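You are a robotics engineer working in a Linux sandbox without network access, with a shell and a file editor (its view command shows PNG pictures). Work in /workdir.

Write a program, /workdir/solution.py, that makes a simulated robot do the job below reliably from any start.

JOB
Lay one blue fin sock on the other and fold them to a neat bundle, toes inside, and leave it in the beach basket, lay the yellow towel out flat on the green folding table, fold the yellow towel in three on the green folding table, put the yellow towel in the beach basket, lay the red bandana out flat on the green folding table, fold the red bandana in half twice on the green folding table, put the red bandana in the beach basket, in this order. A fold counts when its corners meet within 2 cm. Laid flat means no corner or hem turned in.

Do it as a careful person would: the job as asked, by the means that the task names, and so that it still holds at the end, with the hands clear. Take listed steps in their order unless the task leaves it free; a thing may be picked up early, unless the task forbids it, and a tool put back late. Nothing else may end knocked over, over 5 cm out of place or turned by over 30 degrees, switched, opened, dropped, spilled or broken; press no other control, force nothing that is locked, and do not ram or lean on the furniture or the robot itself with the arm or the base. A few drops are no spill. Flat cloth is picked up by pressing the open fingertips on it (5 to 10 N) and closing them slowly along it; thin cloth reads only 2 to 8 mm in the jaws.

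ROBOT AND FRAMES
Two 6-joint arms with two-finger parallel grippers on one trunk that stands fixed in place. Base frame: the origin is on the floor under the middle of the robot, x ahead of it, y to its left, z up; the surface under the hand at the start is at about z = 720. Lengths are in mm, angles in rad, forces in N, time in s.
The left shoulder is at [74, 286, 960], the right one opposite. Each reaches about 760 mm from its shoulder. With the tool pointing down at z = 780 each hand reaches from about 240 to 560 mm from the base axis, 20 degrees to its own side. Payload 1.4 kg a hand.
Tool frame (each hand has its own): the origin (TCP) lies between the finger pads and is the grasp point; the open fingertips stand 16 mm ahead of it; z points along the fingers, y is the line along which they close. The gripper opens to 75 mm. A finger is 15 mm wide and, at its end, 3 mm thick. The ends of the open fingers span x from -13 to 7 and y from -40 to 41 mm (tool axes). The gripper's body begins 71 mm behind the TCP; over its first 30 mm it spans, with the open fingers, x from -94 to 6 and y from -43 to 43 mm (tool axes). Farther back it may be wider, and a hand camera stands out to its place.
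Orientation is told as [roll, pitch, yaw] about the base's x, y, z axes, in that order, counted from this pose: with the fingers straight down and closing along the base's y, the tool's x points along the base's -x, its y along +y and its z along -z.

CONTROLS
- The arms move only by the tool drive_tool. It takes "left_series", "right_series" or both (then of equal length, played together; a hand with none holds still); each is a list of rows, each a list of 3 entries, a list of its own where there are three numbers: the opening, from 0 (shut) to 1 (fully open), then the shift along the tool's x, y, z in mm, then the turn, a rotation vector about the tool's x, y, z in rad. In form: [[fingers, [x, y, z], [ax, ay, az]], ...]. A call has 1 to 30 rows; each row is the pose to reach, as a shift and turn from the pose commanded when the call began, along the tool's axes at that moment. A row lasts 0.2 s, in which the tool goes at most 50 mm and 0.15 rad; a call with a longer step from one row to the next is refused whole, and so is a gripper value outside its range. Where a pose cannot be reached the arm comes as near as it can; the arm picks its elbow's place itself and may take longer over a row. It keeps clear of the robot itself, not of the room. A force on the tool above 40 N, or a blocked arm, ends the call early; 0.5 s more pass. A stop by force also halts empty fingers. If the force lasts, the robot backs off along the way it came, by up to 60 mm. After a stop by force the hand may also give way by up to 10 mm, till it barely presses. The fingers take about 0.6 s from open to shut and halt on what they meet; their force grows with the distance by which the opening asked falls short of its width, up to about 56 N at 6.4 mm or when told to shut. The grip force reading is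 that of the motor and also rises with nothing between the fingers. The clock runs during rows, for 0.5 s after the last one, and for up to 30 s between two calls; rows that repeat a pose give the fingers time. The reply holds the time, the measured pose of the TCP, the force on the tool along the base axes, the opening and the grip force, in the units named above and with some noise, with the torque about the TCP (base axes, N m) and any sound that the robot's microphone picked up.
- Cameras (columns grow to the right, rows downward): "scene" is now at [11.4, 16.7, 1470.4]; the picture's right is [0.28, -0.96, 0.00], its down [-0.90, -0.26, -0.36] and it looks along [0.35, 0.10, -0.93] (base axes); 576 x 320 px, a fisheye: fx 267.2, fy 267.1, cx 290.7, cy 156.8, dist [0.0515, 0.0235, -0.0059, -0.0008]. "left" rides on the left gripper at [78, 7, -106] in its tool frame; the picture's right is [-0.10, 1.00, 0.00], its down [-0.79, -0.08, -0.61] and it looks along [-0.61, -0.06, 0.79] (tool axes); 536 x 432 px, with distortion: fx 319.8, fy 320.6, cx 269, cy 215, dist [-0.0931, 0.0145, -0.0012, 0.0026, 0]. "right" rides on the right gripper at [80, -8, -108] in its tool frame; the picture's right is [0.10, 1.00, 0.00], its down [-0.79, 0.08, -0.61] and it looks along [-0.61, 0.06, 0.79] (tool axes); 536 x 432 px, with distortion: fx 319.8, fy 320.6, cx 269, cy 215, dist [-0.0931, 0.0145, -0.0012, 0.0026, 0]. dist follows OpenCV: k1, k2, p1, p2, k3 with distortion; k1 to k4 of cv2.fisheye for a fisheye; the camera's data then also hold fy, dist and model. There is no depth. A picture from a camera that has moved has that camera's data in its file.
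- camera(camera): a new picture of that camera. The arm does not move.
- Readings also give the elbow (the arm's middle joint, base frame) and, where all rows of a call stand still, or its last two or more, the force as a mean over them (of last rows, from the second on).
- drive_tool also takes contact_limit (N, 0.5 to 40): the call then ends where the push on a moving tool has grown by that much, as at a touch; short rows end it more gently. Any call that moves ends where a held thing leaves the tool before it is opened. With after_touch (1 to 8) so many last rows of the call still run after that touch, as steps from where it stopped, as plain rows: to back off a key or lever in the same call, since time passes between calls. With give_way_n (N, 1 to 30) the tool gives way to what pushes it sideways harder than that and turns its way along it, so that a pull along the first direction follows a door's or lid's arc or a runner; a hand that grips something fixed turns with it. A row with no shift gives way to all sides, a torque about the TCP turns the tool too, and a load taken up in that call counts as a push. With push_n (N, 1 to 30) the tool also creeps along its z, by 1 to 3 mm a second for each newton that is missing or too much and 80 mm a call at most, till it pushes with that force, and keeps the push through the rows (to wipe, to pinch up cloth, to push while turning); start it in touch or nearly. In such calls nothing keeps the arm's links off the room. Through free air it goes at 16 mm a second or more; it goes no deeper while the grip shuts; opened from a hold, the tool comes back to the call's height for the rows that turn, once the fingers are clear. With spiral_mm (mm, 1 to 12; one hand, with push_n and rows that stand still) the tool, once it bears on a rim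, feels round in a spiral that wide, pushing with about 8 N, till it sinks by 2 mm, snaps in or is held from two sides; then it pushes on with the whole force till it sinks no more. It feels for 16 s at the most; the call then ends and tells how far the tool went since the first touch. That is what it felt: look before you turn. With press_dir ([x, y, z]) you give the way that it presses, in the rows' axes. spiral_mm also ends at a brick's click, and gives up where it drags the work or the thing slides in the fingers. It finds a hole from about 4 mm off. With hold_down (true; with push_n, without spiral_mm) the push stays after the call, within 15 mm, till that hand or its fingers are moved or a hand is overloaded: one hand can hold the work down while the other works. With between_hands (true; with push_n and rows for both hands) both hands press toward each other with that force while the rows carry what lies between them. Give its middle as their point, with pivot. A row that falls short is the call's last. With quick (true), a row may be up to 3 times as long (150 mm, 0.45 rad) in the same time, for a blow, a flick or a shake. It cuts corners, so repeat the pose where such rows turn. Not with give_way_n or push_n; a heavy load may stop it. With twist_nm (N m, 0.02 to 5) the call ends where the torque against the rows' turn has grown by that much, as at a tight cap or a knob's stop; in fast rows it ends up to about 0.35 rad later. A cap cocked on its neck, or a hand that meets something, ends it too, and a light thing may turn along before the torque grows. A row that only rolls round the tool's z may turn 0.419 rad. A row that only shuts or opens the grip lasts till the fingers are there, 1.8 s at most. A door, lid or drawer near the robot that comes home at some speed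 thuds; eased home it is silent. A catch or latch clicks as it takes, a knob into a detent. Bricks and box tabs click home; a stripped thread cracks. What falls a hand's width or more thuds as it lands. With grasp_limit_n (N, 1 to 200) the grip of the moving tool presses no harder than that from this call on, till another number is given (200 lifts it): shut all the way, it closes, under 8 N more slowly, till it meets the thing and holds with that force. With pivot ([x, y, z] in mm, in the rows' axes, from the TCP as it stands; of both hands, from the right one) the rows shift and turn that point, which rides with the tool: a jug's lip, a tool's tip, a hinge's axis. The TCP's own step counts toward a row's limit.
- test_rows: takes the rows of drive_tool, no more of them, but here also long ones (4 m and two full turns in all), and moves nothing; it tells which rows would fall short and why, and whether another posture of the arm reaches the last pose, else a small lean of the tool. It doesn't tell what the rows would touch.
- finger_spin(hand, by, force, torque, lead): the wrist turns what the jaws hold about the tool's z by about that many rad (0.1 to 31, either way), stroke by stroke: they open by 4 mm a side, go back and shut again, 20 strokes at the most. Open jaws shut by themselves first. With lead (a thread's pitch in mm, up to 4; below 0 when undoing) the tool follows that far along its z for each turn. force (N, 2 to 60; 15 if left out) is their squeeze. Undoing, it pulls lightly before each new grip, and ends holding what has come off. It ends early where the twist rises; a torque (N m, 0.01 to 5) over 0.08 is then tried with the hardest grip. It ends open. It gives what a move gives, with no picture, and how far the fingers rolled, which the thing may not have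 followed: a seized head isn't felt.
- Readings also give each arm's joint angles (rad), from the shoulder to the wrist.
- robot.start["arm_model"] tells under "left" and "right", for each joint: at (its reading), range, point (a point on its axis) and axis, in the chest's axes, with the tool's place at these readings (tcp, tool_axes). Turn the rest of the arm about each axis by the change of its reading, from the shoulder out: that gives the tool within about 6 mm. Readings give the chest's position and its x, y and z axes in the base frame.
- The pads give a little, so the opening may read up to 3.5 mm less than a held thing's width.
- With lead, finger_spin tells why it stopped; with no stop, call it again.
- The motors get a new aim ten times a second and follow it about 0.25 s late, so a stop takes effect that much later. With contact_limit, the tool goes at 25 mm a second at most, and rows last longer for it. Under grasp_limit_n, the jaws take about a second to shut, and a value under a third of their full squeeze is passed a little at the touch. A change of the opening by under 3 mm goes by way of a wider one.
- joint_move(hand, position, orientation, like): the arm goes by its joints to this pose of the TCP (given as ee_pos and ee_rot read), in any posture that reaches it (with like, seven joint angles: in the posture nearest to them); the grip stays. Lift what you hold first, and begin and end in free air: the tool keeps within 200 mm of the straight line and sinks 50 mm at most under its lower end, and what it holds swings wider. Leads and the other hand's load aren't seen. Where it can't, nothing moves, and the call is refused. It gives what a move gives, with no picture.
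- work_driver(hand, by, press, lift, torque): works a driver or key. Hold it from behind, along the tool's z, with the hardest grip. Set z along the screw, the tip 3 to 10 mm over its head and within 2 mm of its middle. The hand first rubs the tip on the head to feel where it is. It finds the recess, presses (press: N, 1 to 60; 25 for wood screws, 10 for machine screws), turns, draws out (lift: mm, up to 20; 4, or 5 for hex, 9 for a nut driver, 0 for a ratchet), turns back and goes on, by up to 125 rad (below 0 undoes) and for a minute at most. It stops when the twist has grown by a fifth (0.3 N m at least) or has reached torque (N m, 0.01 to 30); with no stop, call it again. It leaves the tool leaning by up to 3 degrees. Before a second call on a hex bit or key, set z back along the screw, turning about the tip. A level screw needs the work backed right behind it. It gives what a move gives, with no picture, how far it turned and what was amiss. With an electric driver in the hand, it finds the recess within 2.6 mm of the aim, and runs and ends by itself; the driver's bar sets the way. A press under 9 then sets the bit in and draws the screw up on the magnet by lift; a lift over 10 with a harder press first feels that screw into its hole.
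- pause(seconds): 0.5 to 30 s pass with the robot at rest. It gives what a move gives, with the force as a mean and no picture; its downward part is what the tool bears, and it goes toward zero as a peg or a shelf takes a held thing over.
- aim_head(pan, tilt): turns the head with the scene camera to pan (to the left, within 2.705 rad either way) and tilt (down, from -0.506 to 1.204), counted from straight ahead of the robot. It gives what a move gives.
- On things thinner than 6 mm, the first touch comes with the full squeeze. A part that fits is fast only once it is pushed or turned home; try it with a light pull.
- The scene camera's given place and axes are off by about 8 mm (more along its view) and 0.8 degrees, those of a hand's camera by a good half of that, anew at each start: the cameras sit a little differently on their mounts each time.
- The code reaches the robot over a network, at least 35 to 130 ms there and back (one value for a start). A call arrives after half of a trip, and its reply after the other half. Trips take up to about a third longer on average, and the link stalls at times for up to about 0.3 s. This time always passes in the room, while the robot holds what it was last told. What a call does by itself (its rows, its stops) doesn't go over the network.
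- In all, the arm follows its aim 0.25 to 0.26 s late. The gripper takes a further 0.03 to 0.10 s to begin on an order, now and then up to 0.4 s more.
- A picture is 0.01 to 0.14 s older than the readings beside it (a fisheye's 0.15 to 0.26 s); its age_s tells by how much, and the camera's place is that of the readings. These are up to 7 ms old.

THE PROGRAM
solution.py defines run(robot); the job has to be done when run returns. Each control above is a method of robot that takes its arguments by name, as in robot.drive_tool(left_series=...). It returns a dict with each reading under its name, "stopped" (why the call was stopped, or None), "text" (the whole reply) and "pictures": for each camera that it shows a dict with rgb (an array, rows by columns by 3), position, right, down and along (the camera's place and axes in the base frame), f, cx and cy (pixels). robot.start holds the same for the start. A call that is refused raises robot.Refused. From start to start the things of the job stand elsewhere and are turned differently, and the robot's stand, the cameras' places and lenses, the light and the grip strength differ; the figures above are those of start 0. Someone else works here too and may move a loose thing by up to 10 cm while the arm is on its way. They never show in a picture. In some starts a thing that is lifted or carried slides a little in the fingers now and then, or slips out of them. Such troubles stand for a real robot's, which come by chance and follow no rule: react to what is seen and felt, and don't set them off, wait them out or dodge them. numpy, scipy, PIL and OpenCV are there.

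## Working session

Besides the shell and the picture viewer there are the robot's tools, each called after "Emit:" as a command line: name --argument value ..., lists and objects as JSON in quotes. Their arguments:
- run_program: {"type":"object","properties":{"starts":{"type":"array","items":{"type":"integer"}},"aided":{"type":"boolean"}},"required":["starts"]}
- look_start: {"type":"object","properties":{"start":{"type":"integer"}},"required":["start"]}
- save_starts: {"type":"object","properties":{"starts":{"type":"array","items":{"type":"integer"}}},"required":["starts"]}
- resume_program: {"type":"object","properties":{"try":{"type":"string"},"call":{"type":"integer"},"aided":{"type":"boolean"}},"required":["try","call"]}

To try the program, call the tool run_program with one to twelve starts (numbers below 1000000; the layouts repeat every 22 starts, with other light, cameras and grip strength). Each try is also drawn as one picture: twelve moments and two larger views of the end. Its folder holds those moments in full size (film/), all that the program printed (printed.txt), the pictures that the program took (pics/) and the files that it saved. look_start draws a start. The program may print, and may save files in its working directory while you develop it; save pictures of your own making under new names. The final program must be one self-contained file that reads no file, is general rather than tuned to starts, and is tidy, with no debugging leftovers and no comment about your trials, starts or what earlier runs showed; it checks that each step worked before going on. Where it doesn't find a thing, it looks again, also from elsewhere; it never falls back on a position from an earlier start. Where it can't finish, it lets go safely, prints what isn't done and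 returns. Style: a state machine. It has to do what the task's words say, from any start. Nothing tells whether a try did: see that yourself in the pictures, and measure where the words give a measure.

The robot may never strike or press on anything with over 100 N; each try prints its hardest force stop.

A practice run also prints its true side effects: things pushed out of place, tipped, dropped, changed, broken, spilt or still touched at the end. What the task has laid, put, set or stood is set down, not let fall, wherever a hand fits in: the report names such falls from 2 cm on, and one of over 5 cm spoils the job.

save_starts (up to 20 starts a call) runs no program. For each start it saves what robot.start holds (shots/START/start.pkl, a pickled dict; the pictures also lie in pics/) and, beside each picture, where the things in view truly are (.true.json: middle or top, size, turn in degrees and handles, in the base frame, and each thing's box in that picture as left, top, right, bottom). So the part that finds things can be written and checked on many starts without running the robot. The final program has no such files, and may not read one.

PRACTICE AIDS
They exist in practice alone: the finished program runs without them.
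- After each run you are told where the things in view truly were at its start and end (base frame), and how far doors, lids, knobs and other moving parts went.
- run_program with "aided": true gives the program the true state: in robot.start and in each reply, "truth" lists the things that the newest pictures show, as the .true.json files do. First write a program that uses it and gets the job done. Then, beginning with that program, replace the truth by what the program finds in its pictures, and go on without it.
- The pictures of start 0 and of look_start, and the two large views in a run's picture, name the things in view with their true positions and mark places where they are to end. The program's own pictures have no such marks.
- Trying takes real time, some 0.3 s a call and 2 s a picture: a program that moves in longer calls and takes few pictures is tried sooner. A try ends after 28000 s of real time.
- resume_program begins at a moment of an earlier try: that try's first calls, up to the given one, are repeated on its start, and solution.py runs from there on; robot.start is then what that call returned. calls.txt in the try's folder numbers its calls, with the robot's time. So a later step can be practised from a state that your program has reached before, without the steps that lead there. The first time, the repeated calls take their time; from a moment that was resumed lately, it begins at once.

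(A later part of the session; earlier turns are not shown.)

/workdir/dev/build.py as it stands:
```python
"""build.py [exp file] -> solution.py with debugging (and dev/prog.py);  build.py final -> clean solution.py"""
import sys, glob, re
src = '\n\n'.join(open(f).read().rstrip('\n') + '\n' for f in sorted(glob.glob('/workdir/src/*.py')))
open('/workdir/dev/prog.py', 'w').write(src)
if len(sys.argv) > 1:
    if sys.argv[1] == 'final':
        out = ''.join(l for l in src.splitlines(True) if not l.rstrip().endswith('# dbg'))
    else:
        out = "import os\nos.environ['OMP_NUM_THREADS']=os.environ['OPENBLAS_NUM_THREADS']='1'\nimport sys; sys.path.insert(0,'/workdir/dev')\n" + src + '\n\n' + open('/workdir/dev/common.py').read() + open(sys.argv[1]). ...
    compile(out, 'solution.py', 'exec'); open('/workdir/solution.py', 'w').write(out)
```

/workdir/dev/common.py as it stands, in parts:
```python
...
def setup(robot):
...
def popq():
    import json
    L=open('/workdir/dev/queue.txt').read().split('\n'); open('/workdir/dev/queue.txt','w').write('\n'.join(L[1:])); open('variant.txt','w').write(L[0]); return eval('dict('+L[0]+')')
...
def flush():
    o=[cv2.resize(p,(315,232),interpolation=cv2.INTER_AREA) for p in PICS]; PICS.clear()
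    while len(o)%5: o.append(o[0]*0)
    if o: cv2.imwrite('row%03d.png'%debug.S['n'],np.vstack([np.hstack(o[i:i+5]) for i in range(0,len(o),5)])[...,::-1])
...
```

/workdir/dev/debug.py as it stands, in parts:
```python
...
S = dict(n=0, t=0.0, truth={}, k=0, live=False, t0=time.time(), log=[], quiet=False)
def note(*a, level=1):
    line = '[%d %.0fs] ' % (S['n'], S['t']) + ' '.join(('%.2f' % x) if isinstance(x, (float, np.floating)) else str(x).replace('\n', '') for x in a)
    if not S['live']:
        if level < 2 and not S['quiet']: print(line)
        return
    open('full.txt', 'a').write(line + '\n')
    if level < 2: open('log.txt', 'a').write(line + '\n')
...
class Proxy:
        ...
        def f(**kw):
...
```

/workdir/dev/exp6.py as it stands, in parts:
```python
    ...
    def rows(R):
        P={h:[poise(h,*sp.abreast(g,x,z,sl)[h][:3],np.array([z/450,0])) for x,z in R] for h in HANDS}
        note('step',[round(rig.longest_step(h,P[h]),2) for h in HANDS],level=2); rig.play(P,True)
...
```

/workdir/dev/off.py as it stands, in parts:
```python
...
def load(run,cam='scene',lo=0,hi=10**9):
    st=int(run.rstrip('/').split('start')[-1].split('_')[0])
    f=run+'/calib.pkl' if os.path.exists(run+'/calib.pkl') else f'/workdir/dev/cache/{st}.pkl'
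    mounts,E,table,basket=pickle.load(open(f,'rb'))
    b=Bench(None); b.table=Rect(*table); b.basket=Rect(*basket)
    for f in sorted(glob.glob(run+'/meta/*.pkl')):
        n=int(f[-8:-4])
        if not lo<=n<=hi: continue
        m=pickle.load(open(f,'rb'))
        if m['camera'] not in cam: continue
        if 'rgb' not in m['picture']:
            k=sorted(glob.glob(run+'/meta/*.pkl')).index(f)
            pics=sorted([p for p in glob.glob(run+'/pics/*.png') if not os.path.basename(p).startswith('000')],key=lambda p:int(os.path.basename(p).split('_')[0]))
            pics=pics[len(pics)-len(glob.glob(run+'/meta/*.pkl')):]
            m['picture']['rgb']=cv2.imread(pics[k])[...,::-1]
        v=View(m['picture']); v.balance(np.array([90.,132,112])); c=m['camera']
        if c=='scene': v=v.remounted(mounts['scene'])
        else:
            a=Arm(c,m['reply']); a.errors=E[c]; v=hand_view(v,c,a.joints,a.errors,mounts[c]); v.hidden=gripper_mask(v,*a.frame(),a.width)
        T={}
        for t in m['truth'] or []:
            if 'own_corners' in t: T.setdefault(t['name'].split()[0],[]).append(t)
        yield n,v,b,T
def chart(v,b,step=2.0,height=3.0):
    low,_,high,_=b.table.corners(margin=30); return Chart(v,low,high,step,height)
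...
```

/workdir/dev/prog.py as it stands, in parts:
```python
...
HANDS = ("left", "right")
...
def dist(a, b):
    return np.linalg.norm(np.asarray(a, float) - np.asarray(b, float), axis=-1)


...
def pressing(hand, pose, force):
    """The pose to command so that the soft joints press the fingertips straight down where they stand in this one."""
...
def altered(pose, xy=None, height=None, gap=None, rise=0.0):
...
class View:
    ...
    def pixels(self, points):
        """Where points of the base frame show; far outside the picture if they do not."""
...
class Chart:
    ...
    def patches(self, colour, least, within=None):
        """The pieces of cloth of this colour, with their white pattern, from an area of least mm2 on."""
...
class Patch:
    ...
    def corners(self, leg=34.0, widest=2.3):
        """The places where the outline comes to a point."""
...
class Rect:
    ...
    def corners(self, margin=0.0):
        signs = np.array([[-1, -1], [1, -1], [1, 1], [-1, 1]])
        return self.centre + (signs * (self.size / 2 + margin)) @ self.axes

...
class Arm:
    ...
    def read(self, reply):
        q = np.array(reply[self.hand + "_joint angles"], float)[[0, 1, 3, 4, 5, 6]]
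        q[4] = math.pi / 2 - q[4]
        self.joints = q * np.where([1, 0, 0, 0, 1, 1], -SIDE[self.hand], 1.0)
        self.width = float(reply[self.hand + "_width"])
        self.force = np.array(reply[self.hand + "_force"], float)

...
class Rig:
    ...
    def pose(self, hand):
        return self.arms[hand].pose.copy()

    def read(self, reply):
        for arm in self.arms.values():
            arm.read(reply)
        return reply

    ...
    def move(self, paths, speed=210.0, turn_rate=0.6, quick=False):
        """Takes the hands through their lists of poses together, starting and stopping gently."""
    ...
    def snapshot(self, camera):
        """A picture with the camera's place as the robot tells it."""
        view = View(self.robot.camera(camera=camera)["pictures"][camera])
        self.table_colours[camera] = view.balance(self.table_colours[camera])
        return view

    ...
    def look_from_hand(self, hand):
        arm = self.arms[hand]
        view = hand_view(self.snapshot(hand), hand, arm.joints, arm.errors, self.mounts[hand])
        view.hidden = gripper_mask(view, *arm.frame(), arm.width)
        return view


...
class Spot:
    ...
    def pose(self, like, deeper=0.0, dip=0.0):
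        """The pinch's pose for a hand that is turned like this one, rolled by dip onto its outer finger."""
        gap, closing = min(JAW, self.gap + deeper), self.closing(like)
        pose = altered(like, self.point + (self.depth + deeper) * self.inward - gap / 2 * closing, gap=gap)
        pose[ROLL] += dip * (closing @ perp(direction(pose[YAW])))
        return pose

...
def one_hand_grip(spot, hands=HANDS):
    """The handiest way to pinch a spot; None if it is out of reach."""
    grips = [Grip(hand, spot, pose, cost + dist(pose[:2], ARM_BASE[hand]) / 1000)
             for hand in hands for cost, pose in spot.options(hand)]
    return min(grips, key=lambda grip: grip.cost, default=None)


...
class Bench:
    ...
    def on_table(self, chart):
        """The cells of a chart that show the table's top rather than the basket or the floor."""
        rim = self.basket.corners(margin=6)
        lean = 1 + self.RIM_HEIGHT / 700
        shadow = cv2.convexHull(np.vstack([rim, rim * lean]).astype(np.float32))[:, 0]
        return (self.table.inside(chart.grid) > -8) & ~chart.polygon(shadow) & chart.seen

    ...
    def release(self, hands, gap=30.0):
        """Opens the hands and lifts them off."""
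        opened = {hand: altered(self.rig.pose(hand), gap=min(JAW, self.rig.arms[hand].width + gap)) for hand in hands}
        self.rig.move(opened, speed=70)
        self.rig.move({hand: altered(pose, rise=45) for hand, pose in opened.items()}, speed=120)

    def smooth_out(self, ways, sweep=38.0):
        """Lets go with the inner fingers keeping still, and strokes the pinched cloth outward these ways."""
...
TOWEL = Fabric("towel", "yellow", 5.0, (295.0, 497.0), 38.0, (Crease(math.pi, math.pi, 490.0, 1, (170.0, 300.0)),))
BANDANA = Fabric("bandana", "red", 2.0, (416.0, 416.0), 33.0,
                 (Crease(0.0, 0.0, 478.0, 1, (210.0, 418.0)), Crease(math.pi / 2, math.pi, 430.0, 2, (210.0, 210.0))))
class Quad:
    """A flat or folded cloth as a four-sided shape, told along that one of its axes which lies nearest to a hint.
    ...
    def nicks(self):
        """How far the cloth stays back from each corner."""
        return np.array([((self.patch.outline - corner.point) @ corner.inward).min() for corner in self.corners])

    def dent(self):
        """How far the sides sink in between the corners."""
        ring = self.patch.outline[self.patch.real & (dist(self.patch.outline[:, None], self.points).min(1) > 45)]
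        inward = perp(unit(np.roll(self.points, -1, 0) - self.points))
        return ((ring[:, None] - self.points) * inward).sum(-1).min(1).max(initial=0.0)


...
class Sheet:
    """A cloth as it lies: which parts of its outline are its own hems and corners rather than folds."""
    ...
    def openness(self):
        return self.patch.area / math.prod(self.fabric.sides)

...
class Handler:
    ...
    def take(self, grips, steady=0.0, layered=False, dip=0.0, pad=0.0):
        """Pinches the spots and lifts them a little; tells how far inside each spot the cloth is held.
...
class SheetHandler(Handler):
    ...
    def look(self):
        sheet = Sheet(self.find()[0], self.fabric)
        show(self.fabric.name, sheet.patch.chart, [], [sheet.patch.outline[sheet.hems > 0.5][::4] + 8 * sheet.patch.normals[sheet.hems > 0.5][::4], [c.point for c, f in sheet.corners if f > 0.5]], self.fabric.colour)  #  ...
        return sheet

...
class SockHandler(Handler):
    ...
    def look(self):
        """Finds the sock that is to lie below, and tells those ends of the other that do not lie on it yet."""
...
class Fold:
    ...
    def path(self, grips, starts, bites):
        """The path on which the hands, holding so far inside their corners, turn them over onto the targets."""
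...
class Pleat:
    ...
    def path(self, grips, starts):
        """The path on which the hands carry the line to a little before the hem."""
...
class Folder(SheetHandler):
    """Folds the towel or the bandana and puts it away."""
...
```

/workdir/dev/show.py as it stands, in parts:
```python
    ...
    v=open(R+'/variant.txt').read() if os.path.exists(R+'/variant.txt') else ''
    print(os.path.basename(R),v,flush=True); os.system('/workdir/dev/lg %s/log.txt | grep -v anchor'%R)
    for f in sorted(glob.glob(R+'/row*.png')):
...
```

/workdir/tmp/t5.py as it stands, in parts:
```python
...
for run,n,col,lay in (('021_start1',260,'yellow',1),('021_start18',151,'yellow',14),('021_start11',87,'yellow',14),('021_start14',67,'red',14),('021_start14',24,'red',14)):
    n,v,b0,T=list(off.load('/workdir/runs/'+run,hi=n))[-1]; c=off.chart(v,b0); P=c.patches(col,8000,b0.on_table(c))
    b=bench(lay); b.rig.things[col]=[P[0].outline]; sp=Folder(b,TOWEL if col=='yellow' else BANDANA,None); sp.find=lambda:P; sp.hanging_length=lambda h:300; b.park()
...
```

Emit:
resume_program --try "058_start12" --call 132 --aided true

```text
start 12: the program ran to its end; ended at 388 s after 81 calls; force stops 0; side effects: none; picture: runs/061_start12/film.png
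truly, at the start (base frame, mm): beach basket top [463.0, -470.0, 724.0], turned -88.0 degrees; blue fin sock middle [380.0, 26.0, 723.0], its own corners (two of the hem, then the upper outer ends) [[229.0, 134.0, 726.0], [343.0, -50.0, 722.0], [566.0, -33.0, 723.0], [556.0, 42.0, 726.0]], the middle of its top edge [359.0, 47.0, 722.0], 100% lying open; blue fin sock middle [375.0, -151.0, 723.0], its own corners (two of the hem, then the upper outer ends) [[254.0, -9.0, 726.0], [320.0, -215.0, 722.0], [541.0, -253.0, 723.0], [549.0, -178.0, 726.0]], the middle of its top edge [359.0, -125.0, 722.0], 100% lying open; yellow towel middle [382.0, 387.0, 742.0], its own corners [[326.0, 412.0, 723.0], [393.0, 515.0, 723.0], [462.0, 470.0, 731.0], [358.0, 228.0, 730.0]], 26% lying open; green folding table top [500.0, -40.0, 720.0], turned -90.0 degrees; red bandana middle [680.0, 348.0, 748.0], its own corners [[699.0, 359.0, 721.0], [570.0, 260.0, 721.0], [772.0, 355.0, 731.0], [747.0, 483.0, 721.0]], 16% lying open
truly, at the end (base frame, mm): blue fin sock middle [391.0, -467.0, 737.0], its own corners (two of the hem, then the upper outer ends) [[412.0, -459.0, 726.0], [317.0, -483.0, 737.0], [420.0, -490.0, 725.0], [412.0, -511.0, 726.0]], the middle of its top edge [392.0, -444.0, 746.0], 34% lying open; blue fin sock middle [390.0, -472.0, 764.0], its own corners (two of the hem, then the upper outer ends) [[416.0, -456.0, 739.0], [309.0, -477.0, 756.0], [445.0, -505.0, 744.0], [403.0, -509.0, 730.0]], the middle of its top edge [382.0, -438.0, 786.0], 36% lying open; yellow towel middle [449.0, 7.0, 726.0], its own corners [[541.0, -233.0, 731.0], [301.0, -206.0, 729.0], [297.0, 228.0, 741.0], [571.0, 250.0, 726.0]], 83% lying open; green folding table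 top [500.0, -40.0, 720.0], turned -90.0 degrees; red bandana middle [628.0, 458.0, 751.0], its own corners [[602.0, 431.0, 721.0], [553.0, 366.0, 721.0], [629.0, 410.0, 723.0], [667.0, 401.0, 721.0]], 14% lying open; beach basket middle [463.0, -470.0, 740.0], turned -88.0 degrees
Setback: a move fell short: stopped in row 16 (left hand): the held thing left the tool; the commanded pose is now the measured one
```

```bash
/workdir/dev/last
```

```text
23:55:38
runs/061_start12
[8] FLAT [-13 1 -26 1] [2 -1 -4 2] 6.03 [0.9 0.7 0.9 0.9] T open 0.96 top 22 sides [459 293 480 297] z [3 5 8 6] in [5 7 10 6]
[8] pair 4.62 4.62 [1.13 1.12] [[244  122  0.89 -0.2  0.68] [275  -157  -0.68 0  -0.89]]
[15] PINCH towel 0.00 0.04 [[246 121] 0.0 -0.2 3.0 2.9 #0:3 [282 -155] 0.0 0.0 2.5 2.5 #1:13]
[16] STOPPED stopped in row 16 left hand: the held thing left the tool; the commanded pose is now the measured one
[16] SETBACK a move fell short: stopped in row 16 left hand: the held thing left the tool; the commanded pose is now the measured one
[16] STATE lay setback
[24] single 0.44 right [295.48 -32.68 0.34 0 ]
[30] PINCH towel 0.00 0.04 [[294 -28] -0.0 0.0 3.5 3.1 #0:76]
[40] pair 0.70 0.91 [0.44 0.45] [[382  123  0.92 0  0.39] [289  -119  1.33 0  0.24]]
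[47] PINCH towel 0.00 0.04 [[382 123] 0.26 0.0 6.7 5.0 #3:67 [290 -119] 0.0 0.0 3.9 3.9 #1:63]
[53] taut 281.76 [4.7 #3:64 3.6 #0:84] length 240.00 272 flip [0 0] [1.3 1.6]
[62] FLAT [-10 -15 -10 -17] [27 31 -2 5] 43.97 [0.9 0.8 0.2 0.1] T open 0.89 top 34 sides [371 221 492 261] z [4 10 4 3]
[62] pair 3.89 3.89 [1.11 1.04] [[512  267  -0.37 0  1.94] [586  -212  0.94 0.3  -2.51]]
[69] PINCH towel 0.00 0.04 [[500 266] 0.0 0.0 3.0 2.9 #2:16 [585 -203] 0.0 0.3 3.2 3.2 #1:8]
[73] taut 450.91 [2.7 #2:19 2.6 #1:4] length 372.00 260 flip [1 1] [1.6 -1.6]
[78] lay [0.96 0.84 0.0]ls: cannot access 'runs/061_start12/row*.png': No such file or directory
cp: missing destination file operand after 'tmp/a.png'
Try 'cp --help' for more information.
```

View /workdir/tmp/a.png

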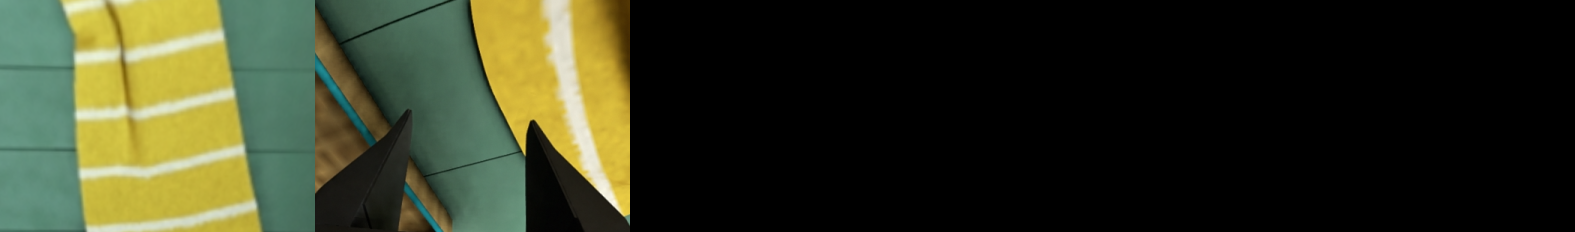

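```bash
cd /workdir; cat > dev/lays.py <<'E'
"""lays.py runglob colour: state after each two-hand lay"""
import re,sys
from off import *
debug.S['quiet']=True
fab={'red':BANDANA,'yellow':TOWEL}[sys.argv[2]]; rows=[]
for R in sorted(glob.glob('/workdir/runs/'+sys.argv[1])):
    if not os.path.exists(R+'/log.txt'): continue
    looks=[int(f.split('_')[-2]) for f in sorted(glob.glob(R+f'/dbg/*_{fab.name}.jpg'))]; name=''; var=''
    for l in open(R+'/log.txt'):
        if 'PINCH' in l: name=l.split()[3]
        if 'VAR' in l: var=l.split('VAR')[1].strip()
        m=re.match(r"\[(\d+) \d+s\] taut (\d+)\S* .*?#\d:(\d+).*?#\d:(\d+).*flip \[(\d), (\d)",l)
        if not m or name!=fab.name or max(int(m[3]),int(m[4]))>40: continue
        k=next((k for k in looks if k>int(m[1])),None)
        if k is None or k>int(m[1])+40: continue
        for n,v,b,T in load(R,'scene',k,k):
            c=chart(v,b); P=c.patches(fab.colour,3000,b.on_table(c))
            if not P or fab.colour not in T: continue
            s=Sheet(P[0],fab)
            if s.openness()<0.72: continue
            q=Quad(s.patch,np.array([1.,0])); C=np.array(T[fab.colour][0]['own_corners']); D=dist(q.points[:,None],C[:,:2]); o=[0,3,1,2]
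            rows.append((var+' '+m[5]+m[6],R.split('/')[-1].replace('_start',':'),k,'len',q.sides[[0,2]].round().astype(int).tolist(),'nick/in/z near,far',' '.join('%d/%d/%d'%(q.nicks()[i],D[i].min(),C[D[i].argmin(),2]-720) for i in o),'d%d'%q.dent()))
for r in sorted(rows): print(*r[:3],r[4],*r[6:])
E
cd dev; python3 lays.py '05[2-6]*' red
```

```text
(no output)
```

```bash
cd /workdir; grep -h "taut" runs/05[2-6]*/log.txt runs/03[0-4]*/log.txt runs/02*/log.txt | awk 'NR%40==1' | cut -c1-200; grep -l "PINCH bandana" runs/*/log.txt | cut -d/ -f2 | cut -d_ -f1 | uniq -c | tr '\n' ' '; grep -c "flip" runs/0[2-5]*/log.txt | grep -v ":0" | cut -d/ -f2 | cut -d_ -f1 | uniq | tr '\n' ' '
```

```text
[126 187s] taut 438.15 [(2.4, '#3:65'), (2.8, '#0:13')] length 196.00 178 flip [0, 0] [np.float64(0.6), np.int64(6), np.int64(0)]
[365 566s] taut 376.60 [(2.1, '#1:4'), (1.7, '#2:7')] length 424.00 398 flip [0, 0] [np.float64(0.6), np.int64(6), np.int64(0)]
      4 012       1 013       1 018       1 019       1 020       6 021       1 034       1 035       1 036       1 038       1 039       1 040       1 041       1 042       1 043       1 044       1 047       1 048       9 057 021 032 050 057 
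```

```bash
cd /workdir; (cd dev; python3 lays.py '021*' red); cat > dev/exp25.py <<'E'
def state(sp,tag):
    s=sp.look(); q=Quad(s.patch,np.array([1.,0]),sp.fabric.bite); C=corners(sp.fabric.colour); D=dist(q.points[:,None],C[:,:2])
    note('RES',tag,q.sides.round(),' '.join('%d/%d/%d'%(q.nicks()[i],D[i].min(),C[D[i].argmin(),2]-720) for i in (3,0,2,1))); return s,q
def peek(sp,pts):
    for h,p in pts.items():
        v=sp.rig.look_from_hand(h); u,w=v.pixels(np.r_[p,725.][None])[0].astype(int); im=np.pad(v.rgb,((200,200),(200,200),(0,0)))
        PICS.append(im[w+200-80:w+200+80,u+200-108:u+200+108])
def experiment(robot):
    V.update(vs='abcdf'); V.update(popq())
    b=setup(robot); sp=Folder(b,BANDANA,Fold,None); rig=b.rig; s,q=state(sp,'start')
    for v in V['vs']:
        spots=dict(zip(HANDS,(q.corners[3],q.corners[0]))); g={h:one_hand_grip(spots[h],[h]) for h in HANDS}
        sp.take(g); P={h:rig.pose(h) for h in HANDS}; O={h:-spots[h].inward for h in HANDS}
        rig.move({h:altered(P[h],P[h][:2]+[30,0],120) for h in HANDS})
        if v==V['vs'][0]: peek(sp,{'left':P['left'][:2]+[30,0]}); PICS[-1]=rig.snapshot('left').rgb[100:300,130:400]
        rig.move({h:altered(P[h],height=20 if v=='b' else 8) for h in HANDS},speed=150)
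        if v=='a': b.smooth_out(O,30)
        if v=='b': b.release(HANDS,50)
        if v in 'cf':
            rig.move({h:altered(P[h],P[h][:2]+25*O[h],8,52) for h in HANDS},speed=60)
            if v=='f':
                rig.move({h:[altered(P[h],P[h][:2]+25*O[h],30,52),altered(P[h],P[h][:2]+36*O[h],30,52),altered(P[h],P[h][:2]+36*O[h],0,52),altered(P[h],P[h][:2]+60*O[h],1,52)] for h in HANDS},speed=60)
        if v=='d':
            rig.move({h:pressing(h,altered(P[h],height=1),3) for h in HANDS},speed=60); rig.move({h:altered(rig.pose(h),gap=50) for h in HANDS},speed=50)
        rig.move({h:[altered(rig.pose(h),height=60),altered(P[h],height=60,gap=75)] for h in HANDS}); peek(sp,{h:spots[h].point+20*spots[h].inward for h in HANDS})
        s,q=state(sp,v)
    flush()
E
python3 dev/build.py dev/exp25.py; echo "" > dev/queue.txt
```

```text
 00 021:2 148 [418, 417] 7/9/3 4/5/1 0/3/6 7/16/13 d0
 00 021:6 215 [406, 413] 0/8/20 14/16/1 9/20/16 6/7/1 d0
 00 021:8 251 [414, 418] 9/18/16 8/10/1 7/9/1 20/51/1 d1
 00 021:8 289 [418, 404] 5/6/1 21/21/15 15/17/1 4/9/1 d1
 11 021:14 107 [349, 344] 2/62/19 -4/41/2 4/6/1 -1/1/1 d5
 11 021:14 147 [362, 365] 0/32/26 0/45/3 1/3/8 6/7/1 d1
 11 021:14 169 [380, 380] 0/30/21 4/34/7 6/8/8 3/0/1 d1
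 11 021:14 217 [404, 414] 11/12/9 6/14/8 6/8/15 9/17/1 d0
 11 021:20 109 [379, 371] 1/22/18 9/14/38 0/3/1 3/7/5 d0
 11 021:4 89 [368, 384] -3/23/22 9/38/11 2/13/6 1/3/1 d19
 11 021:4 112 [416, 413] 4/5/2 5/12/1 2/3/4 8/16/1 d0
 11 021:6 107 [414, 408] 6/13/14 12/27/24 2/1/2 4/5/1 d0
 11 021:6 151 [377, 392] 0/30/3 5/32/14 12/21/1 4/7/1 d5
 11 021:6 179 [380, 381] 0/31/7 0/22/33 4/2/1 9/20/1 d0
 11 021:8 169 [363, 372] 3/44/2 -3/31/14 3/2/1 3/7/3 d2
 11 021:8 203 [356, 382] -7/28/16 6/31/14 11/10/1 2/6/2 d22
IANT bandana FOLD1 -0.50 35 [array([ -5., -20.,  37.]), array([-44.,  -8.,  11.])] 00 021:2 384 [415, 406] 4/7/15 9/13/8 24/65/4 4/5/2 d2
IANT bandana FOLD1 -0.50 35 [array([ -5., -20.,  37.]), array([-44.,  -8.,  11.])] 11 021:2 265 [382, 381] 2/32/12 0/30/33 -1/4/6 7/13/12 d0
IANT bandana FOLD1 -0.50 35 [array([ -5., -20.,  37.]), array([-44.,  -8.,  11.])] 11 021:2 304 [409, 416] 1/7/1 16/14/9 12/16/10 4/5/1 d0
IANT bandana FOLD1 -0.50 35 [array([-23.,  19.,  17.]), array([-15.,   4.,   4.])] 00 021:4 293 [413, 416] -1/5/1 8/13/10 26/49/9 1/6/1 d0
IANT bandana FOLD1 -0.50 35 [array([-23.,  19.,  17.]), array([-15.,   4.,   4.])] 11 021:4 245 [383, 386] 2/29/13 0/33/11 4/2/6 13/31/1 d0
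IANT bandana FOLD1 -0.90 35 [array([-14., -12.,  17.]), array([21., 15., 36.])] 11 021:20 359 [369, 382] 0/22/29 0/26/26 2/9/10 3/4/1 d1
```

Emit:
resume_program --try "034_start4" --call 126 --aided true

```text
start 4: the program ran to its end; ended at 314 s after 50 calls; force stops 0; side effects: none; picture: runs/062_start4/film.png
truly, at the start (base frame, mm): beach basket top [562.0, -427.0, 724.0], turned -94.0 degrees; blue fin sock middle [380.0, 26.0, 723.0], its own corners (two of the hem, then the upper outer ends) [[229.0, 134.0, 726.0], [343.0, -50.0, 722.0], [566.0, -33.0, 723.0], [556.0, 42.0, 726.0]], the middle of its top edge [359.0, 47.0, 722.0], 100% lying open; blue fin sock middle [375.0, -151.0, 723.0], its own corners (two of the hem, then the upper outer ends) [[254.0, -9.0, 726.0], [320.0, -215.0, 722.0], [541.0, -253.0, 723.0], [549.0, -178.0, 726.0]], the middle of its top edge [359.0, -125.0, 722.0], 100% lying open; yellow towel middle [327.0, 296.0, 741.0], its own corners [[275.0, 336.0, 723.0], [360.0, 420.0, 724.0], [409.0, 360.0, 731.0], [205.0, 237.0, 723.0]], 26% lying open; green folding table top [500.0, -40.0, 720.0], turned -90.0 degrees; red bandana middle [604.0, 299.0, 749.0], its own corners [[623.0, 312.0, 721.0], [528.0, 172.0, 731.0], [669.0, 329.0, 733.0], [685.0, 436.0, 721.0]], 15% lying open
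truly, at the end (base frame, mm): beach basket top [562.0, -427.0, 724.0], turned -94.0 degrees; blue fin sock middle [716.0, -429.0, 746.0], its own corners (two of the hem, then the upper outer ends) [[760.0, -400.0, 741.0], [696.0, -472.0, 725.0], [719.0, -440.0, 738.0], [727.0, -450.0, 735.0]], the middle of its top edge [709.0, -433.0, 775.0], 32% lying open; blue fin sock middle [256.0, -555.0, 735.0], its own corners (two of the hem, then the upper outer ends) [[265.0, -566.0, 744.0], [192.0, -518.0, 721.0], [296.0, -562.0, 722.0], [285.0, -588.0, 722.0]], the middle of its top edge [249.0, -555.0, 748.0], 46% lying open; yellow towel middle [332.0, 473.0, 746.0], its own corners [[328.0, 457.0, 722.0], [332.0, 566.0, 721.0], [338.0, 540.0, 759.0], [275.0, 392.0, 723.0]], 21% lying open; green folding table top [500.0, -40.0, 720.0], turned -90.0 degrees; red bandana middle [401.0, -28.0, 721.0], its own corners [[191.0, 169.0, 721.0], [591.0, 178.0, 721.0], [612.0, -226.0, 724.0], [207.0, -228.0, 721.0]], 99% lying open; beach basket middle [562.0, -427.0, 740.0], turned -94.0 degrees
truly, parts that move: middle sliding door slides from 0 (shut) to 950 (open) mm: 950 at the start, 950 to 950 on the way, 950 at the end; inner sliding door slides from 0 (shut) to 1900 (open) mm: 1900 at the start, 1900 to 1900 on the way, 1900 at the end
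```

```bash
/workdir/dev/last
```

```text
00:11:24
runs/062_start4
[6] RES start [416 418 414 415] 5/12/1 5/5/2 8/16/1 2/3/4
[13] PINCH bandana 0.00 0.04 [[246 200] 0.0 -0.2 0.0 0.0 #0:19 [243 -197] 0.0 -0.3 0.0 0.0 #3:18]
[20] PINCH bandana 8.00 0.09 [[238 199] 0.0 -0.2 1.8 1.7 #0:15 [238 -194] 0.0 -0.3 0.0 0.0 #3:23]
[25] STOPPED stopped in row 4 left hand: the held thing left the tool; the commanded pose is now the measured one
[27] PINCH bandana 18.00 0.00 [[231 -186] 0.0 -0.3 2.6 2.6 #3:11]
[50] RES a [407 417 406 409] 8/5/1 7/7/1 6/14/1 3/1/4
[50] Traceback most recent call last: | File "solution.py" line 2538 in run | try: experimentrobot | | File "solution.py" line 2584 in experiment | sp.takeg; P={h:rig.poseh for h in HANDS}; O={h:ls: cannot access 'runs/062_start4/row*.png': No such file or directory
cp: missing destination file operand after 'tmp/a.png'
Try 'cp --help' for more information.
```

View /workdir/tmp/a.png

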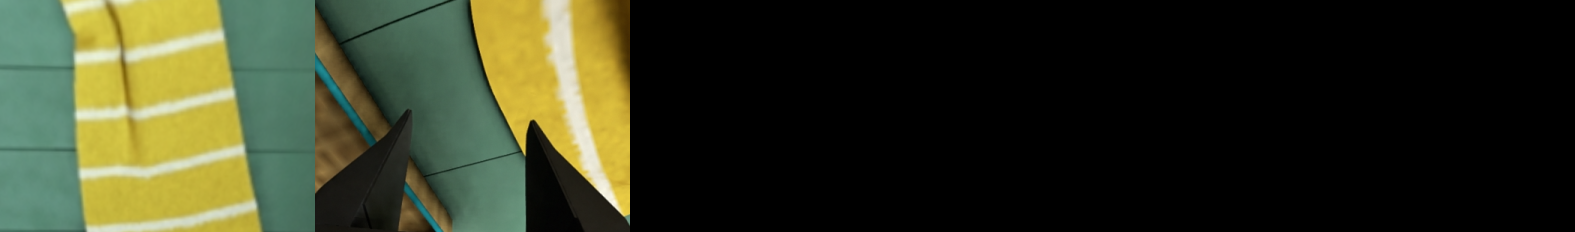

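```bash
cd /workdir; sed -n '/^\[10 /,/^\[13 /p' runs/062_start4/full.txt | W=170 dev/lg | head -12; python3 - <<'E'
import re,glob,collections
D=collections.defaultdict(lambda:[0,0])
for f in glob.glob('/workdir/runs/0[2-6]*/log.txt'):
    for l in open(f):
        if 'PINCH' not in l: continue
        l=re.sub(r'np.float64|array|[()\[\],\']',' ',l).split()
        try:
            name=l[3]; rest=l[6:]
            if float(l[4])>0: continue
            for i in range(0,len(rest),7):
                x,y,off,tilt,w0,w=map(float,rest[i:i+6]); k=(name,round(tilt*5)/5); D[k][0]+=1; D[k][1]+=w<0.35
        except: pass
print(sorted(D.items()))
E
```

```text
[10 251s] l [245.58 199.62 732 0.77 -0.2 -0.04 45 ] off [1 0 1] F [0 -0.2 0.5] w 45.70
[10 251s] r [243.04 -197.05 732 -0.8 -0.3 0.04 45 ] off [-1 0 1] F [-0.2 -0.4 -0.6] w 45.20
[11 252s] l [244.7 204.41 715.15 0.77 -0.18 -0.02 45 ] off [2 -3 8] F [0.2 -0.1 9.2] w 45.70
[11 252s] r [244.02 -202.16 714.12 -0.8 -0.27 0.03 45 ] off [-0 3 4] F [0.1 1.2 5.4] w 45.20
[11 252s] pinch {left: [247 201 723] [0.2 -0.1 9.2] -5 right: [244 -200 718] [0.1 1.2 5.4] -6}
[12 259s] l [244.7 204.41 715.15 0.77 -0.18 -0.02 0 ] off [2 -8 8] F [0.5 0 8.2] w 0.00
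[12 259s] r [244.02 -202.16 714.12 -0.8 -0.27 0.03 0 ] off [1 4 4] F [-0.1 0.4 3.1] w 0.00
[12 259s] width {left: 0.0 right: 0.0}
[13 260s] l [245.58 199.62 734 0.77 -0.2 -0.04 0 ] off [-2 -4 0] F [0.7 0.1 -0.9] w 0.00
[(('bandana', -0.4), [1, 1]), (('bandana', -0.2), [2, 2]), (('bandana', 0.0), [55, 1]), (('bandana', 0.2), [9, 0]), (('bandana', 0.4), [62, 0]), (('bandana', 0.6), [12, 0]), (('sock', -0.2), [7, 0]), (('sock', 0.0), [62, 0]), (('sock', 0.2), [6, 0]), (('sock', 0.4), [10, 0]), (('sock', 0.6), [6, 0]), (('towel', -0.2), [2, 0]), (('towel', 0.0), [65, 3]), (('towel', 0.2), [3, 0]), (('towel', 0.4), [41, 0]), (('towel', 0.6), [10, 0])]
```

```bash
cd /workdir; cat src/h_socks.py src/j_socks.py; python3 - <<'E'
import cv2,glob,numpy as np
rows=[[],[],[]]
for s in (0,3,14,4,11,1,2,20,7,6,10,8):
    R=f'/workdir/runs/057_start{s}/dbg/'; v=open(R+'../variant.txt').read(); v=eval(v); t=f"{s} {v.get('carry')} {v.get('pad','')}"
    for r,k in zip(rows,('_socks.jpg','sockfold.jpg','insock.jpg')):
        f=sorted(glob.glob(R+'*'+k))
        if not f: r.append(np.zeros((160,160,3),'u1')); continue
        im=cv2.imread(f[-1]); b=(im[...,0].astype(int)-im[...,1]>25)&(im[...,1]>im[...,2]); b=cv2.erode(b.astype('u1'),np.ones((7,7)))>0; ys,xs=np.nonzero(b); y,x=int(np.median(ys)),int(np.median(xs)); h={'_socks.jpg':260,'sockfold.jpg':120,'insock.jpg':140}[k]
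        im=np.pad(im,((300,300),(300,300),(0,0)))[y+300-h:y+300+h,x+300-h:x+300+h]; im=(cv2.resize(im,(160,160),interpolation=cv2.INTER_AREA)*1.4).clip(0,255).astype('u1'); cv2.putText(im,t,(2,12),0,0.42,(255,255,255),1,16); r.append(im)
cv2.imwrite('/workdir/tmp/a.png',np.vstack([np.hstack(r) for r in rows]))
E
grep -h "SOCKS" runs/057_start8/log.txt | head -1 | dev/lg; for s in 0 3 14 4 11 1 2 20 7 6 10; do echo $s $(grep -h "SOCKFOLD" runs/057_start$s/log.txt | tail -1 | dev/lg | cut -d' ' -f4-); grep -m1 "\] IN" runs/057_start$s/log.txt | dev/lg | cut -d' ' -f3-; done
```

```text
# ---------------------------------------------------------------- socks: seeing

class Sock:
    """A flat sock: its outline, and two straight limbs that meet at the heel."""

    def __init__(self, patch):
        self.outline, self.centre, self.area = patch.outline, patch.centre, patch.area
        cells = patch.chart.grid[patch.mask]
        axis = np.linalg.eigh(np.cov(cells.T))[1][:, 1]
        run = (cells - patch.centre) @ axis
        limbs = []
        for share in (run / run.max(), run / run.min()):
            way = axis * np.sign(share @ run)
            limb = cells[share > 0.1]
            for _ in range(3):
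                back = (limb @ way).max() - limb @ way
                inner, outer = limb[(back > 90) & (back < 135)].mean(0), limb[(back > 15) & (back < 60)].mean(0)
                way = unit(outer - inner)
            back = (limb @ way).max() - limb @ way
            limbs.append(((back < 22).sum(), outer + way * ((limb - outer) @ way).max(), way))
        (_, self.toe, self.foot), (_, self.cuff, self.leg) = sorted(limbs, key=lambda limb: limb[0])
        self.ankle = cells[abs(run) < 12].mean(0)
        self.length = dist(self.toe, self.ankle) + dist(self.cuff, self.ankle)

    @staticmethod
    def shown_by(patch):
        """Whether a patch is long and narrow like one flat sock."""
        length = Rect.around(patch.outline).size.max()
        return length > 300 and 50 < patch.area / length < 100

    def moved(self, centre, turn=0.0):
        sock = copy.copy(self)
        for name in ("outline", "centre", "toe", "ankle", "cuff"):
            setattr(sock, name, centre + turned(getattr(self, name) - self.centre, turn))
        sock.foot, sock.leg = turned(self.foot, turn), turned(self.leg, turn)
        return sock

    def matched(self, chart, gain):
        """This sock moved to where the cells under it add up to the greatest gain."""
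        reach, best = int(0.3 * self.length / chart.step), (-math.inf, None)
        gain = np.pad(np.float32(gain)[::2, ::2], reach, constant_values=-0.5)
        for turn in np.radians(np.arange(-60, 60.1, 2.0)):
            stamp = np.zeros((2 * reach + 1,) * 2, np.float32)
            cv2.fillPoly(stamp, [np.int32(np.round(turned(self.outline - self.centre, turn) / (2 * chart.step) + reach))], 1)
            _, score, _, cell = cv2.minMaxLoc(cv2.matchTemplate(gain, stamp, cv2.TM_CCORR))
            if score > best[0]:
                best = score, self.moved(chart.low + 2 * chart.step * np.array(cell), turn)
        return best[1]

    def pair(self, chart, mask):
        """The two socks of this shape that together best fill the mask, whether they lie apart or overlap."""
        gain = np.where(mask, 1.0, -1.0 * chart.seen)
        socks = [self.matched(chart, gain)]
        for _ in range(3):
            socks = [socks[-1], self.matched(chart, np.where(mask & chart.polygon(socks[-1].outline), 0.05, gain))]
        return socks

    def point(self, share):
        """The point of the middle line at this share of the way from toe to cuff."""
        marks = [0.0, dist(self.toe, self.ankle) / self.length, 1.0]
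        return np.array([np.interp(share, marks, c) for c in np.transpose([self.toe, self.ankle, self.cuff])])

    def ends(self):
        """The spots at the toe and at the cuff."""
        return Spot(self.toe, -self.foot, 46.0, slack=0.6), Spot(self.cuff, -self.leg, 42.0, slack=0.6)
# ---------------------------------------------------------------- socks: handling

# The ways of a hand that carries a sock's end, and that folds it over: share of the stroke, and height.
FOLD_ARC = ((0.12, 30), (0.35, 55), (0.6, 55), (0.85, 28), (1.0, 8))
CARRY_ARC = ((0.0, 0.4), (0.25, 1.0), (0.8, 1.0), (1.0, 0.5), (1.0, 0.0))


def end_among(cells, like):
    """The tip of the strip of cloth that covers these cells about where that spot lies."""
    close = cells[dist(cells, like.point) < dist(cells, like.point).min() + 70]
    tip = close[close @ like.inward < (close @ like.inward).min() + 35].mean(0)
    inward = unit(unit(cells[dist(cells, tip) < 90].mean(0) - tip) + like.inward)
    return Spot(tip + ((close - tip) @ inward).min() * inward, inward, like.depth, like.slack)


class SockHandler(Handler):
    """Pairs and folds the socks and puts them away."""

    def __init__(self, bench):
        super().__init__(bench, SOCKS)
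        self.lower = None

    def look(self):
        """Finds the sock that is to lie below, and tells those ends of the other that do not lie on it yet."""
        patches = self.find()
        if self.lower is None:
            single = [patch for patch in patches if Sock.shown_by(patch)]
            if not single:
                raise Setback("no sock lies flat by itself")
            self.lower = Sock(max(single, key=lambda patch: patch.real.mean()))
        chart, mask = self.chart, np.any([patch.mask for patch in patches], axis=0)
        upper, self.lower = sorted(self.lower.pair(chart, mask), key=lambda sock: sock.centre @ (self.lower.foot + self.lower.leg))
        beside = shrunk(mask & ~chart.polygon(self.lower.outline), 11 / chart.step)
        cells, astray = chart.grid[grown(beside, 11 / chart.step)], {}
        for index, end in enumerate(upper.ends()):
            if (dist(cells, end.point) < 75).sum() * chart.step**2 > 1000:
                astray[index] = end_among(cells, end)
        show("socks", chart, [upper.outline, self.lower.outline], [[s.point for s in astray.values()], [s.point + 40 * s.inward for s in astray.values()]], "blue")  # dbg
        note("SOCKS", [round(p.area) for p in patches], dist(upper.toe, self.lower.toe), dist(upper.cuff, self.lower.cuff), list(astray))  # dbg
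        return astray

    def awkwardness(self, shift):
        """How hard it is to get at both ends of the lower sock once it is shifted so."""
        spots = [spot.shifted(shift) for spot in self.lower.ends()]
        grips = [one_hand_grip(spot) if spot.point[0] > self.bench.near + 20 else None for spot in spots]
        return sum(100.0 if grip is None else grip.cost + max(0.0, 260 - grip.spot.point[0]) / 100
                   for grip in grips) + 0.6 * shift.any()

    def carry_end(self, spot, goal, height):
        """Takes a sock by the end at this spot, so high over the table, to lie as the goal does."""
        turn, plans = wrap(heading(goal.inward) - heading(spot.inward)), []
        for hand in HANDS:
            for cost, pose in spot.options(hand):
                start, end = spot.point + spot.depth * spot.inward, goal.point + (spot.depth - 6) * goal.inward
                path = [poise(hand, start + share * (end - start) + 0.35 * up**2 * (height - 15) * goal.inward, 14 + up * height,
                              pose[YAW] + share * turn, lean_of(pose)) for share, up in CARRY_ARC]
                if all(step is not None for step in path):
                    strain = max(abs(path[-1][YAW] - pose[YAW] - turn), dist(lean_of(path[-1]), 0))
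                    plans.append((Grip(hand, spot, pose, cost + strain), path))
        if not plans:
            raise Setback("the socks lie out of reach")
        grip, path = min(plans, key=lambda plan: plan[0].cost)
        self.take({grip.hand: grip}, 1.0)
        self.rig.move({grip.hand: path}, speed=130)
        self.check_held([grip.hand])
        self.bench.smooth_out({grip.hand: -goal.inward}, sweep=25)

    def stack(self):
        """Draws the lower sock into reach if need be, else lays the other's cuff on its cuff, else toe on toe."""
        astray = self.look()
        if not astray:
            return DONE
        cuff = self.lower.ends()[1]
        shift = min((run * unit(cuff.point - self.lower.centre) for run in range(0, 240, 30)), key=self.awkwardness)
        if shift.any() and len(astray) == 2:
            self.carry_end(cuff, cuff.shifted(shift), 0.0)
        else:
            self.carry_end(astray[max(astray)], self.lower.ends()[max(astray)], 120.0)
        return AGAIN

    def turn_over(self, spot, target, level):
        """Folds the end at this spot over, so that its tip comes to lie at the target, on cloth this high."""
        way = unit(target - spot.point)
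        turn = 2 * wrap(heading(way) - heading(spot.inward))
        onward = turned(spot.inward, turn)
        grip = one_hand_grip(spot)
        if grip is None:
            raise Setback("the socks lie out of reach")
        hand = grip.hand
        self.take({hand: grip}, 0.7, dip=0.07)
        pose = self.rig.pose(hand)
        stroke = target - (spot.depth - 10) * onward - pose[:2]
        self.rig.move({hand: [poise(hand, pose[:2] + share * stroke, level + rise, pose[YAW] + share * turn,
                                    (1 - share) * lean_of(pose)) for share, rise in FOLD_ARC]}, speed=110)
        self.check_held([hand])
        self.bench.smooth_out({hand: onward}, sweep=20)
        shots(self.rig, [hand])  # dbg

    def fold(self, index):
        """Folds one more toe (index 0) or cuff (1) over the pair's middle third, if one still sticks out."""
        patch, end = self.find()[0], self.lower.ends()[index]
        share, level = ((0.64, 16.0), (0.33, 22.0))[index]
        target, cells = self.lower.point(share), patch.cells()
        out = cells[dist(cells, end.point) < dist(cells, target) - 100]
        show("sockfold", self.chart, [self.lower.outline], [[target], out[::40]], "blue"); note("SOCKFOLD", index, patch.area, len(out) * 4, Rect.around(patch.outline).size.round(), true_local("blue", patch.centre, self.lower.leg))  # dbg
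        if len(out) * self.chart.step**2 < 1200:
            return DONE
        self.turn_over(end_among(out, end), target, level)
        return AGAIN

    def berth(self):
        """Where the bundle goes: into the basket's far outer corner, or its near inner one if that is out of reach."""
        bench = self.bench
        places = [bench.by_basket(*place) for place in ((115, 70), (70, 70), (-115, -65))]
        return next((place for place in places if dist(place, ARM_BASE[bench.basket_hand]) < 650), places[-1])

    def stow(self):
        """Grips the bundle and sets it down in the basket."""
        bench, rig, hand = self.bench, self.rig, self.bench.basket_hand
        patch, axis = self.find()[0], unit(self.lower.point(0.67) - self.lower.point(0.33))
        spot = Bulk(patch.centre, perp(axis), 0.8)
        dip = -0.04
        if V["carry"] == "along": spot = Bulk(patch.centre, axis, 0.8)  # dbg
        if V["carry"] in ("crease", "tips"): w = self.lower.leg if V["carry"] == "crease" else -axis; spot = end_among(patch.cells(), Spot(patch.centre + 70 * w, -w, 60, 0.4)); dip = 0.1  # dbg
        grip = one_hand_grip(spot, [hand])
        if grip is None:
            raise Setback("the socks lie out of reach")
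        self.take({hand: grip}, dip=dip, pad=V["pad"])
        held = rig.pose(hand)
        rig.move({hand: [poise(hand, place, 170, held[YAW]) for place in (held[:2], self.berth())]}, speed=150)
        bench.track_basket()
        place, offset = self.berth(), held[:2] - patch.centre
        rig.move({hand: [bench.over_rim(hand, poise(hand, place + share * offset, height, held[YAW]))
                         for share, height in ((-1.0, 130), (0.0, 70), (1.0, 18))]}, speed=110)
        self.check_held([hand])
        bench.release([hand], gap=45)
        return DONE

    def check_stowed(self):
        bench = self.bench
        patches = bench.look_into_basket(self.fabric.colour)
        if patches: show("insock", patches[0].chart, [bench.basket.corners(), patches[0].outline], [], "blue"); note("IN", patches[0].area, Rect.around(patches[0].outline).size.round(), true_local("blue", bench.basket.centre, bench.basket.axes[0]))  # dbg
        return DONE if patches and (bench.basket.inside(patches[0].cells()) > -15).mean() > 0.8 else UNDONE
0 1 12756.00 0 [141 111] T [[46 -7 20] [-12 -52 1] [-40 -3 40] [-19 30 46] [54 -12 19] [-28 -49 4] [-55 -8 31] [-29 48 31]] top 46
IN 11656.00 [141 98] T [[74 91 29] [138 129 5] [166 59 42] [140 5 22] [71 99 23] [154 127 7] [173 80 35] [147 20 20]] top 59
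3 1 14456.00 0 [148 119] T [[36 18 15] [-23 -36 1] [-47 0 28] [-37 59 44] [42 4 23] [-25 -50 3] [-67 -5 24] [-48 54 28]] top 47
IN 13356.00 [148 110] T [[-68 70 20] [-92 16 5] [-160 64 38] [-152 124 20] [-44 46 20] [-96 2 5] [-166 44 19] [-156 106 12]] top 56
14 1 14340.00 0 [142 120] T [[35 10 18] [-7 -62 2] [-53 -6 42] [-46 50 37] [40 20 17] [-7 -55 6] [-67 -2 33] [-58 54 14]] top 45
IN 16136.00 [190 116] T [[143 -82 32] [112 -138 37] [51 -51 27] [87 -2 6] [152 -82 24] [107 -136 34] [42 -65 15] [67 -24 6]] top 64
4 1 13988.00 0 [147 118] T [[33 -5 23] [-16 -59 1] [-43 -11 40] [-37 44 46] [43 4 20] [-12 -52 6] [-65 -10 35] [-51 50 32]] top 46
IN 13264.00 [188 106] T [[142 -79 45] [135 -138 39] [50 -54 25] [89 -10 5] [160 -83 37] [127 -124 38] [62 -81 6] [82 -38 6]] top 78
11 1 13848.00 0 [144 118] T [[31 4 14] [-19 -58 1] [-48 -13 30] [-38 43 40] [37 12 24] [-16 -52 7] [-56 -9 31] [-50 59 31]] top 47
IN 13940.00 [183 99] T [[140 -85 34] [120 -139 28] [52 -72 35] [76 -16 20] [148 -81 31] [112 -139 28] [47 -74 11] [70 -28 6]] top 60
1 1 11820.00 0 [122 119] T [[18 13 14] [-5 -56 1] [-22 -31 16] [22 16 47] [18 11 26] [-16 -53 6] [-37 -21 38] [1 18 48]] top 48
IN 11424.00 [148 109] T [[132 -49 26] [108 -123 13] [108 -101 52] [142 -43 57] [140 -52 31] [112 -123 32] [44 -82 9] [42 -15 12]] top 62
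2 1 13352.00 0 [154 110] T [[26 -2 18] [-29 -47 1] [-37 9 45] [-31 61 41] [41 -1 19] [-35 -37 5] [-57 -12 24] [-41 55 32]] top 45
IN 10944.00 [120 116] T [[147 -56 30] [119 -120 35] [95 -69 33] [79 -19 19] [159 -53 19] [111 -115 32] [86 -99 26] [77 -36 8]] top 57
20 1 13296.00 0 [151 109] T [[11 13 21] [-19 -47 1] [-68 -7 32] [-53 59 25] [27 5 20] [-11 -56 4] [-86 -6 24] [-67 51 9]] top 41
IN 10136.00 [114 110] T [[129 -40 35] [109 -109 20] [63 -83 21] [77 -35 6] [142 -42 19] [113 -114 22] [72 -100 6] [81 -48 5]] top 56
7 1 13020.00 0 [142 113] T [[30 -6 21] [-29 -47 1] [-25 24 58] [-40 49 33] [28 -5 22] [-34 -44 5] [-65 4 40] [-53 55 16]] top 59
IN 13068.00 [172 91] T [[149 -70 44] [160 -117 5] [75 -70 31] [87 -10 13] [147 -67 43] [151 -115 7] [69 -74 11] [104 -24 5]] top 65
6 1 14828.00 0 [146 127] T [[31 -6 17] [-27 -57 1] [-55 -10 33] [-36 53 38] [39 -7 24] [-18 -48 6] [-63 1 26] [-48 60 23]] top 42
IN 14660.00 [180 105] T [[163 -54 39] [158 -120 5] [85 -80 26] [87 -16 26] [171 -54 43] [163 -107 11] [77 -72 9] [90 -18 6]] top 68
10 1 12912.00 0 [139 115] T [[30 -8 18] [-23 -53 1] [-37 -21 47] [-19 21 49] [33 9 23] [-20 -46 7] [-64 -3 41] [-21 28 35]] top 55
IN 11776.00 [140 108] T [[130 -54 19] [91 -110 5] [57 -89 33] [57 -33 42] [134 -40 25] [80 -99 10] [27 -69 30] [65 -32 38]] top 48Traceback (most recent call last):
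  File "<stdin>", line 4, in <module>
FileNotFoundError: [Errno 2] No such file or directory: '/workdir/runs/057_start8/dbg/../variant.txt'
```

View /workdir/tmp/a.png

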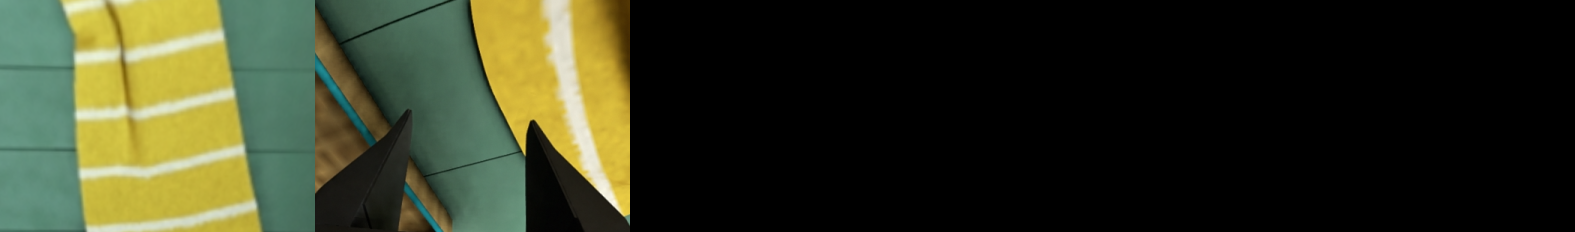

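```bash
cd /workdir; cat > dev/socks.py <<'E'
import cv2,glob,numpy as np,sys,os
rows=[[],[],[]]
for s in sys.argv[2:]:
    R=f'/workdir/runs/{sys.argv[1]}_start{s}/'; v=eval(open(R+'variant.txt').read() or '{}') if os.path.exists(R+'variant.txt') else {}; t=f"{s} {v.get('carry','')} {v.get('pad','')}"
    for r,k in zip(rows,('_socks.jpg','sockfold.jpg','insock.jpg')):
        f=sorted(glob.glob(R+'dbg/*'+k))
        if not f: r.append(cv2.resize(cv2.imread(sorted(glob.glob(R+'pics/*scene.png'))[-1])[100:300,200:400],(160,160))); continue
        im=cv2.imread(f[-1]); b=(im[...,0].astype(int)-im[...,1]>25)&(im[...,1]>im[...,2]); b=cv2.erode(b.astype('u1'),np.ones((7,7)))>0; ys,xs=np.nonzero(b); y,x=int(np.median(ys)),int(np.median(xs)); h={'_socks.jpg':260,'sockfold.jpg':120,'insock.jpg':140}[k]
        im=np.pad(im,((300,300),(300,300),(0,0)))[y+300-h:y+300+h,x+300-h:x+300+h]; im=(cv2.resize(im,(160,160),interpolation=cv2.INTER_AREA)*1.4).clip(0,255).astype('u1'); cv2.putText(im,t,(2,12),0,0.42,(255,255,255),1,16); r.append(im)
cv2.imwrite('/workdir/tmp/a.png',np.vstack([np.hstack(r) for r in rows]))
E
python3 dev/socks.py 057 0 3 14 4 11 1 2 20 7 6 10 8
```

```text
(no output)
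```

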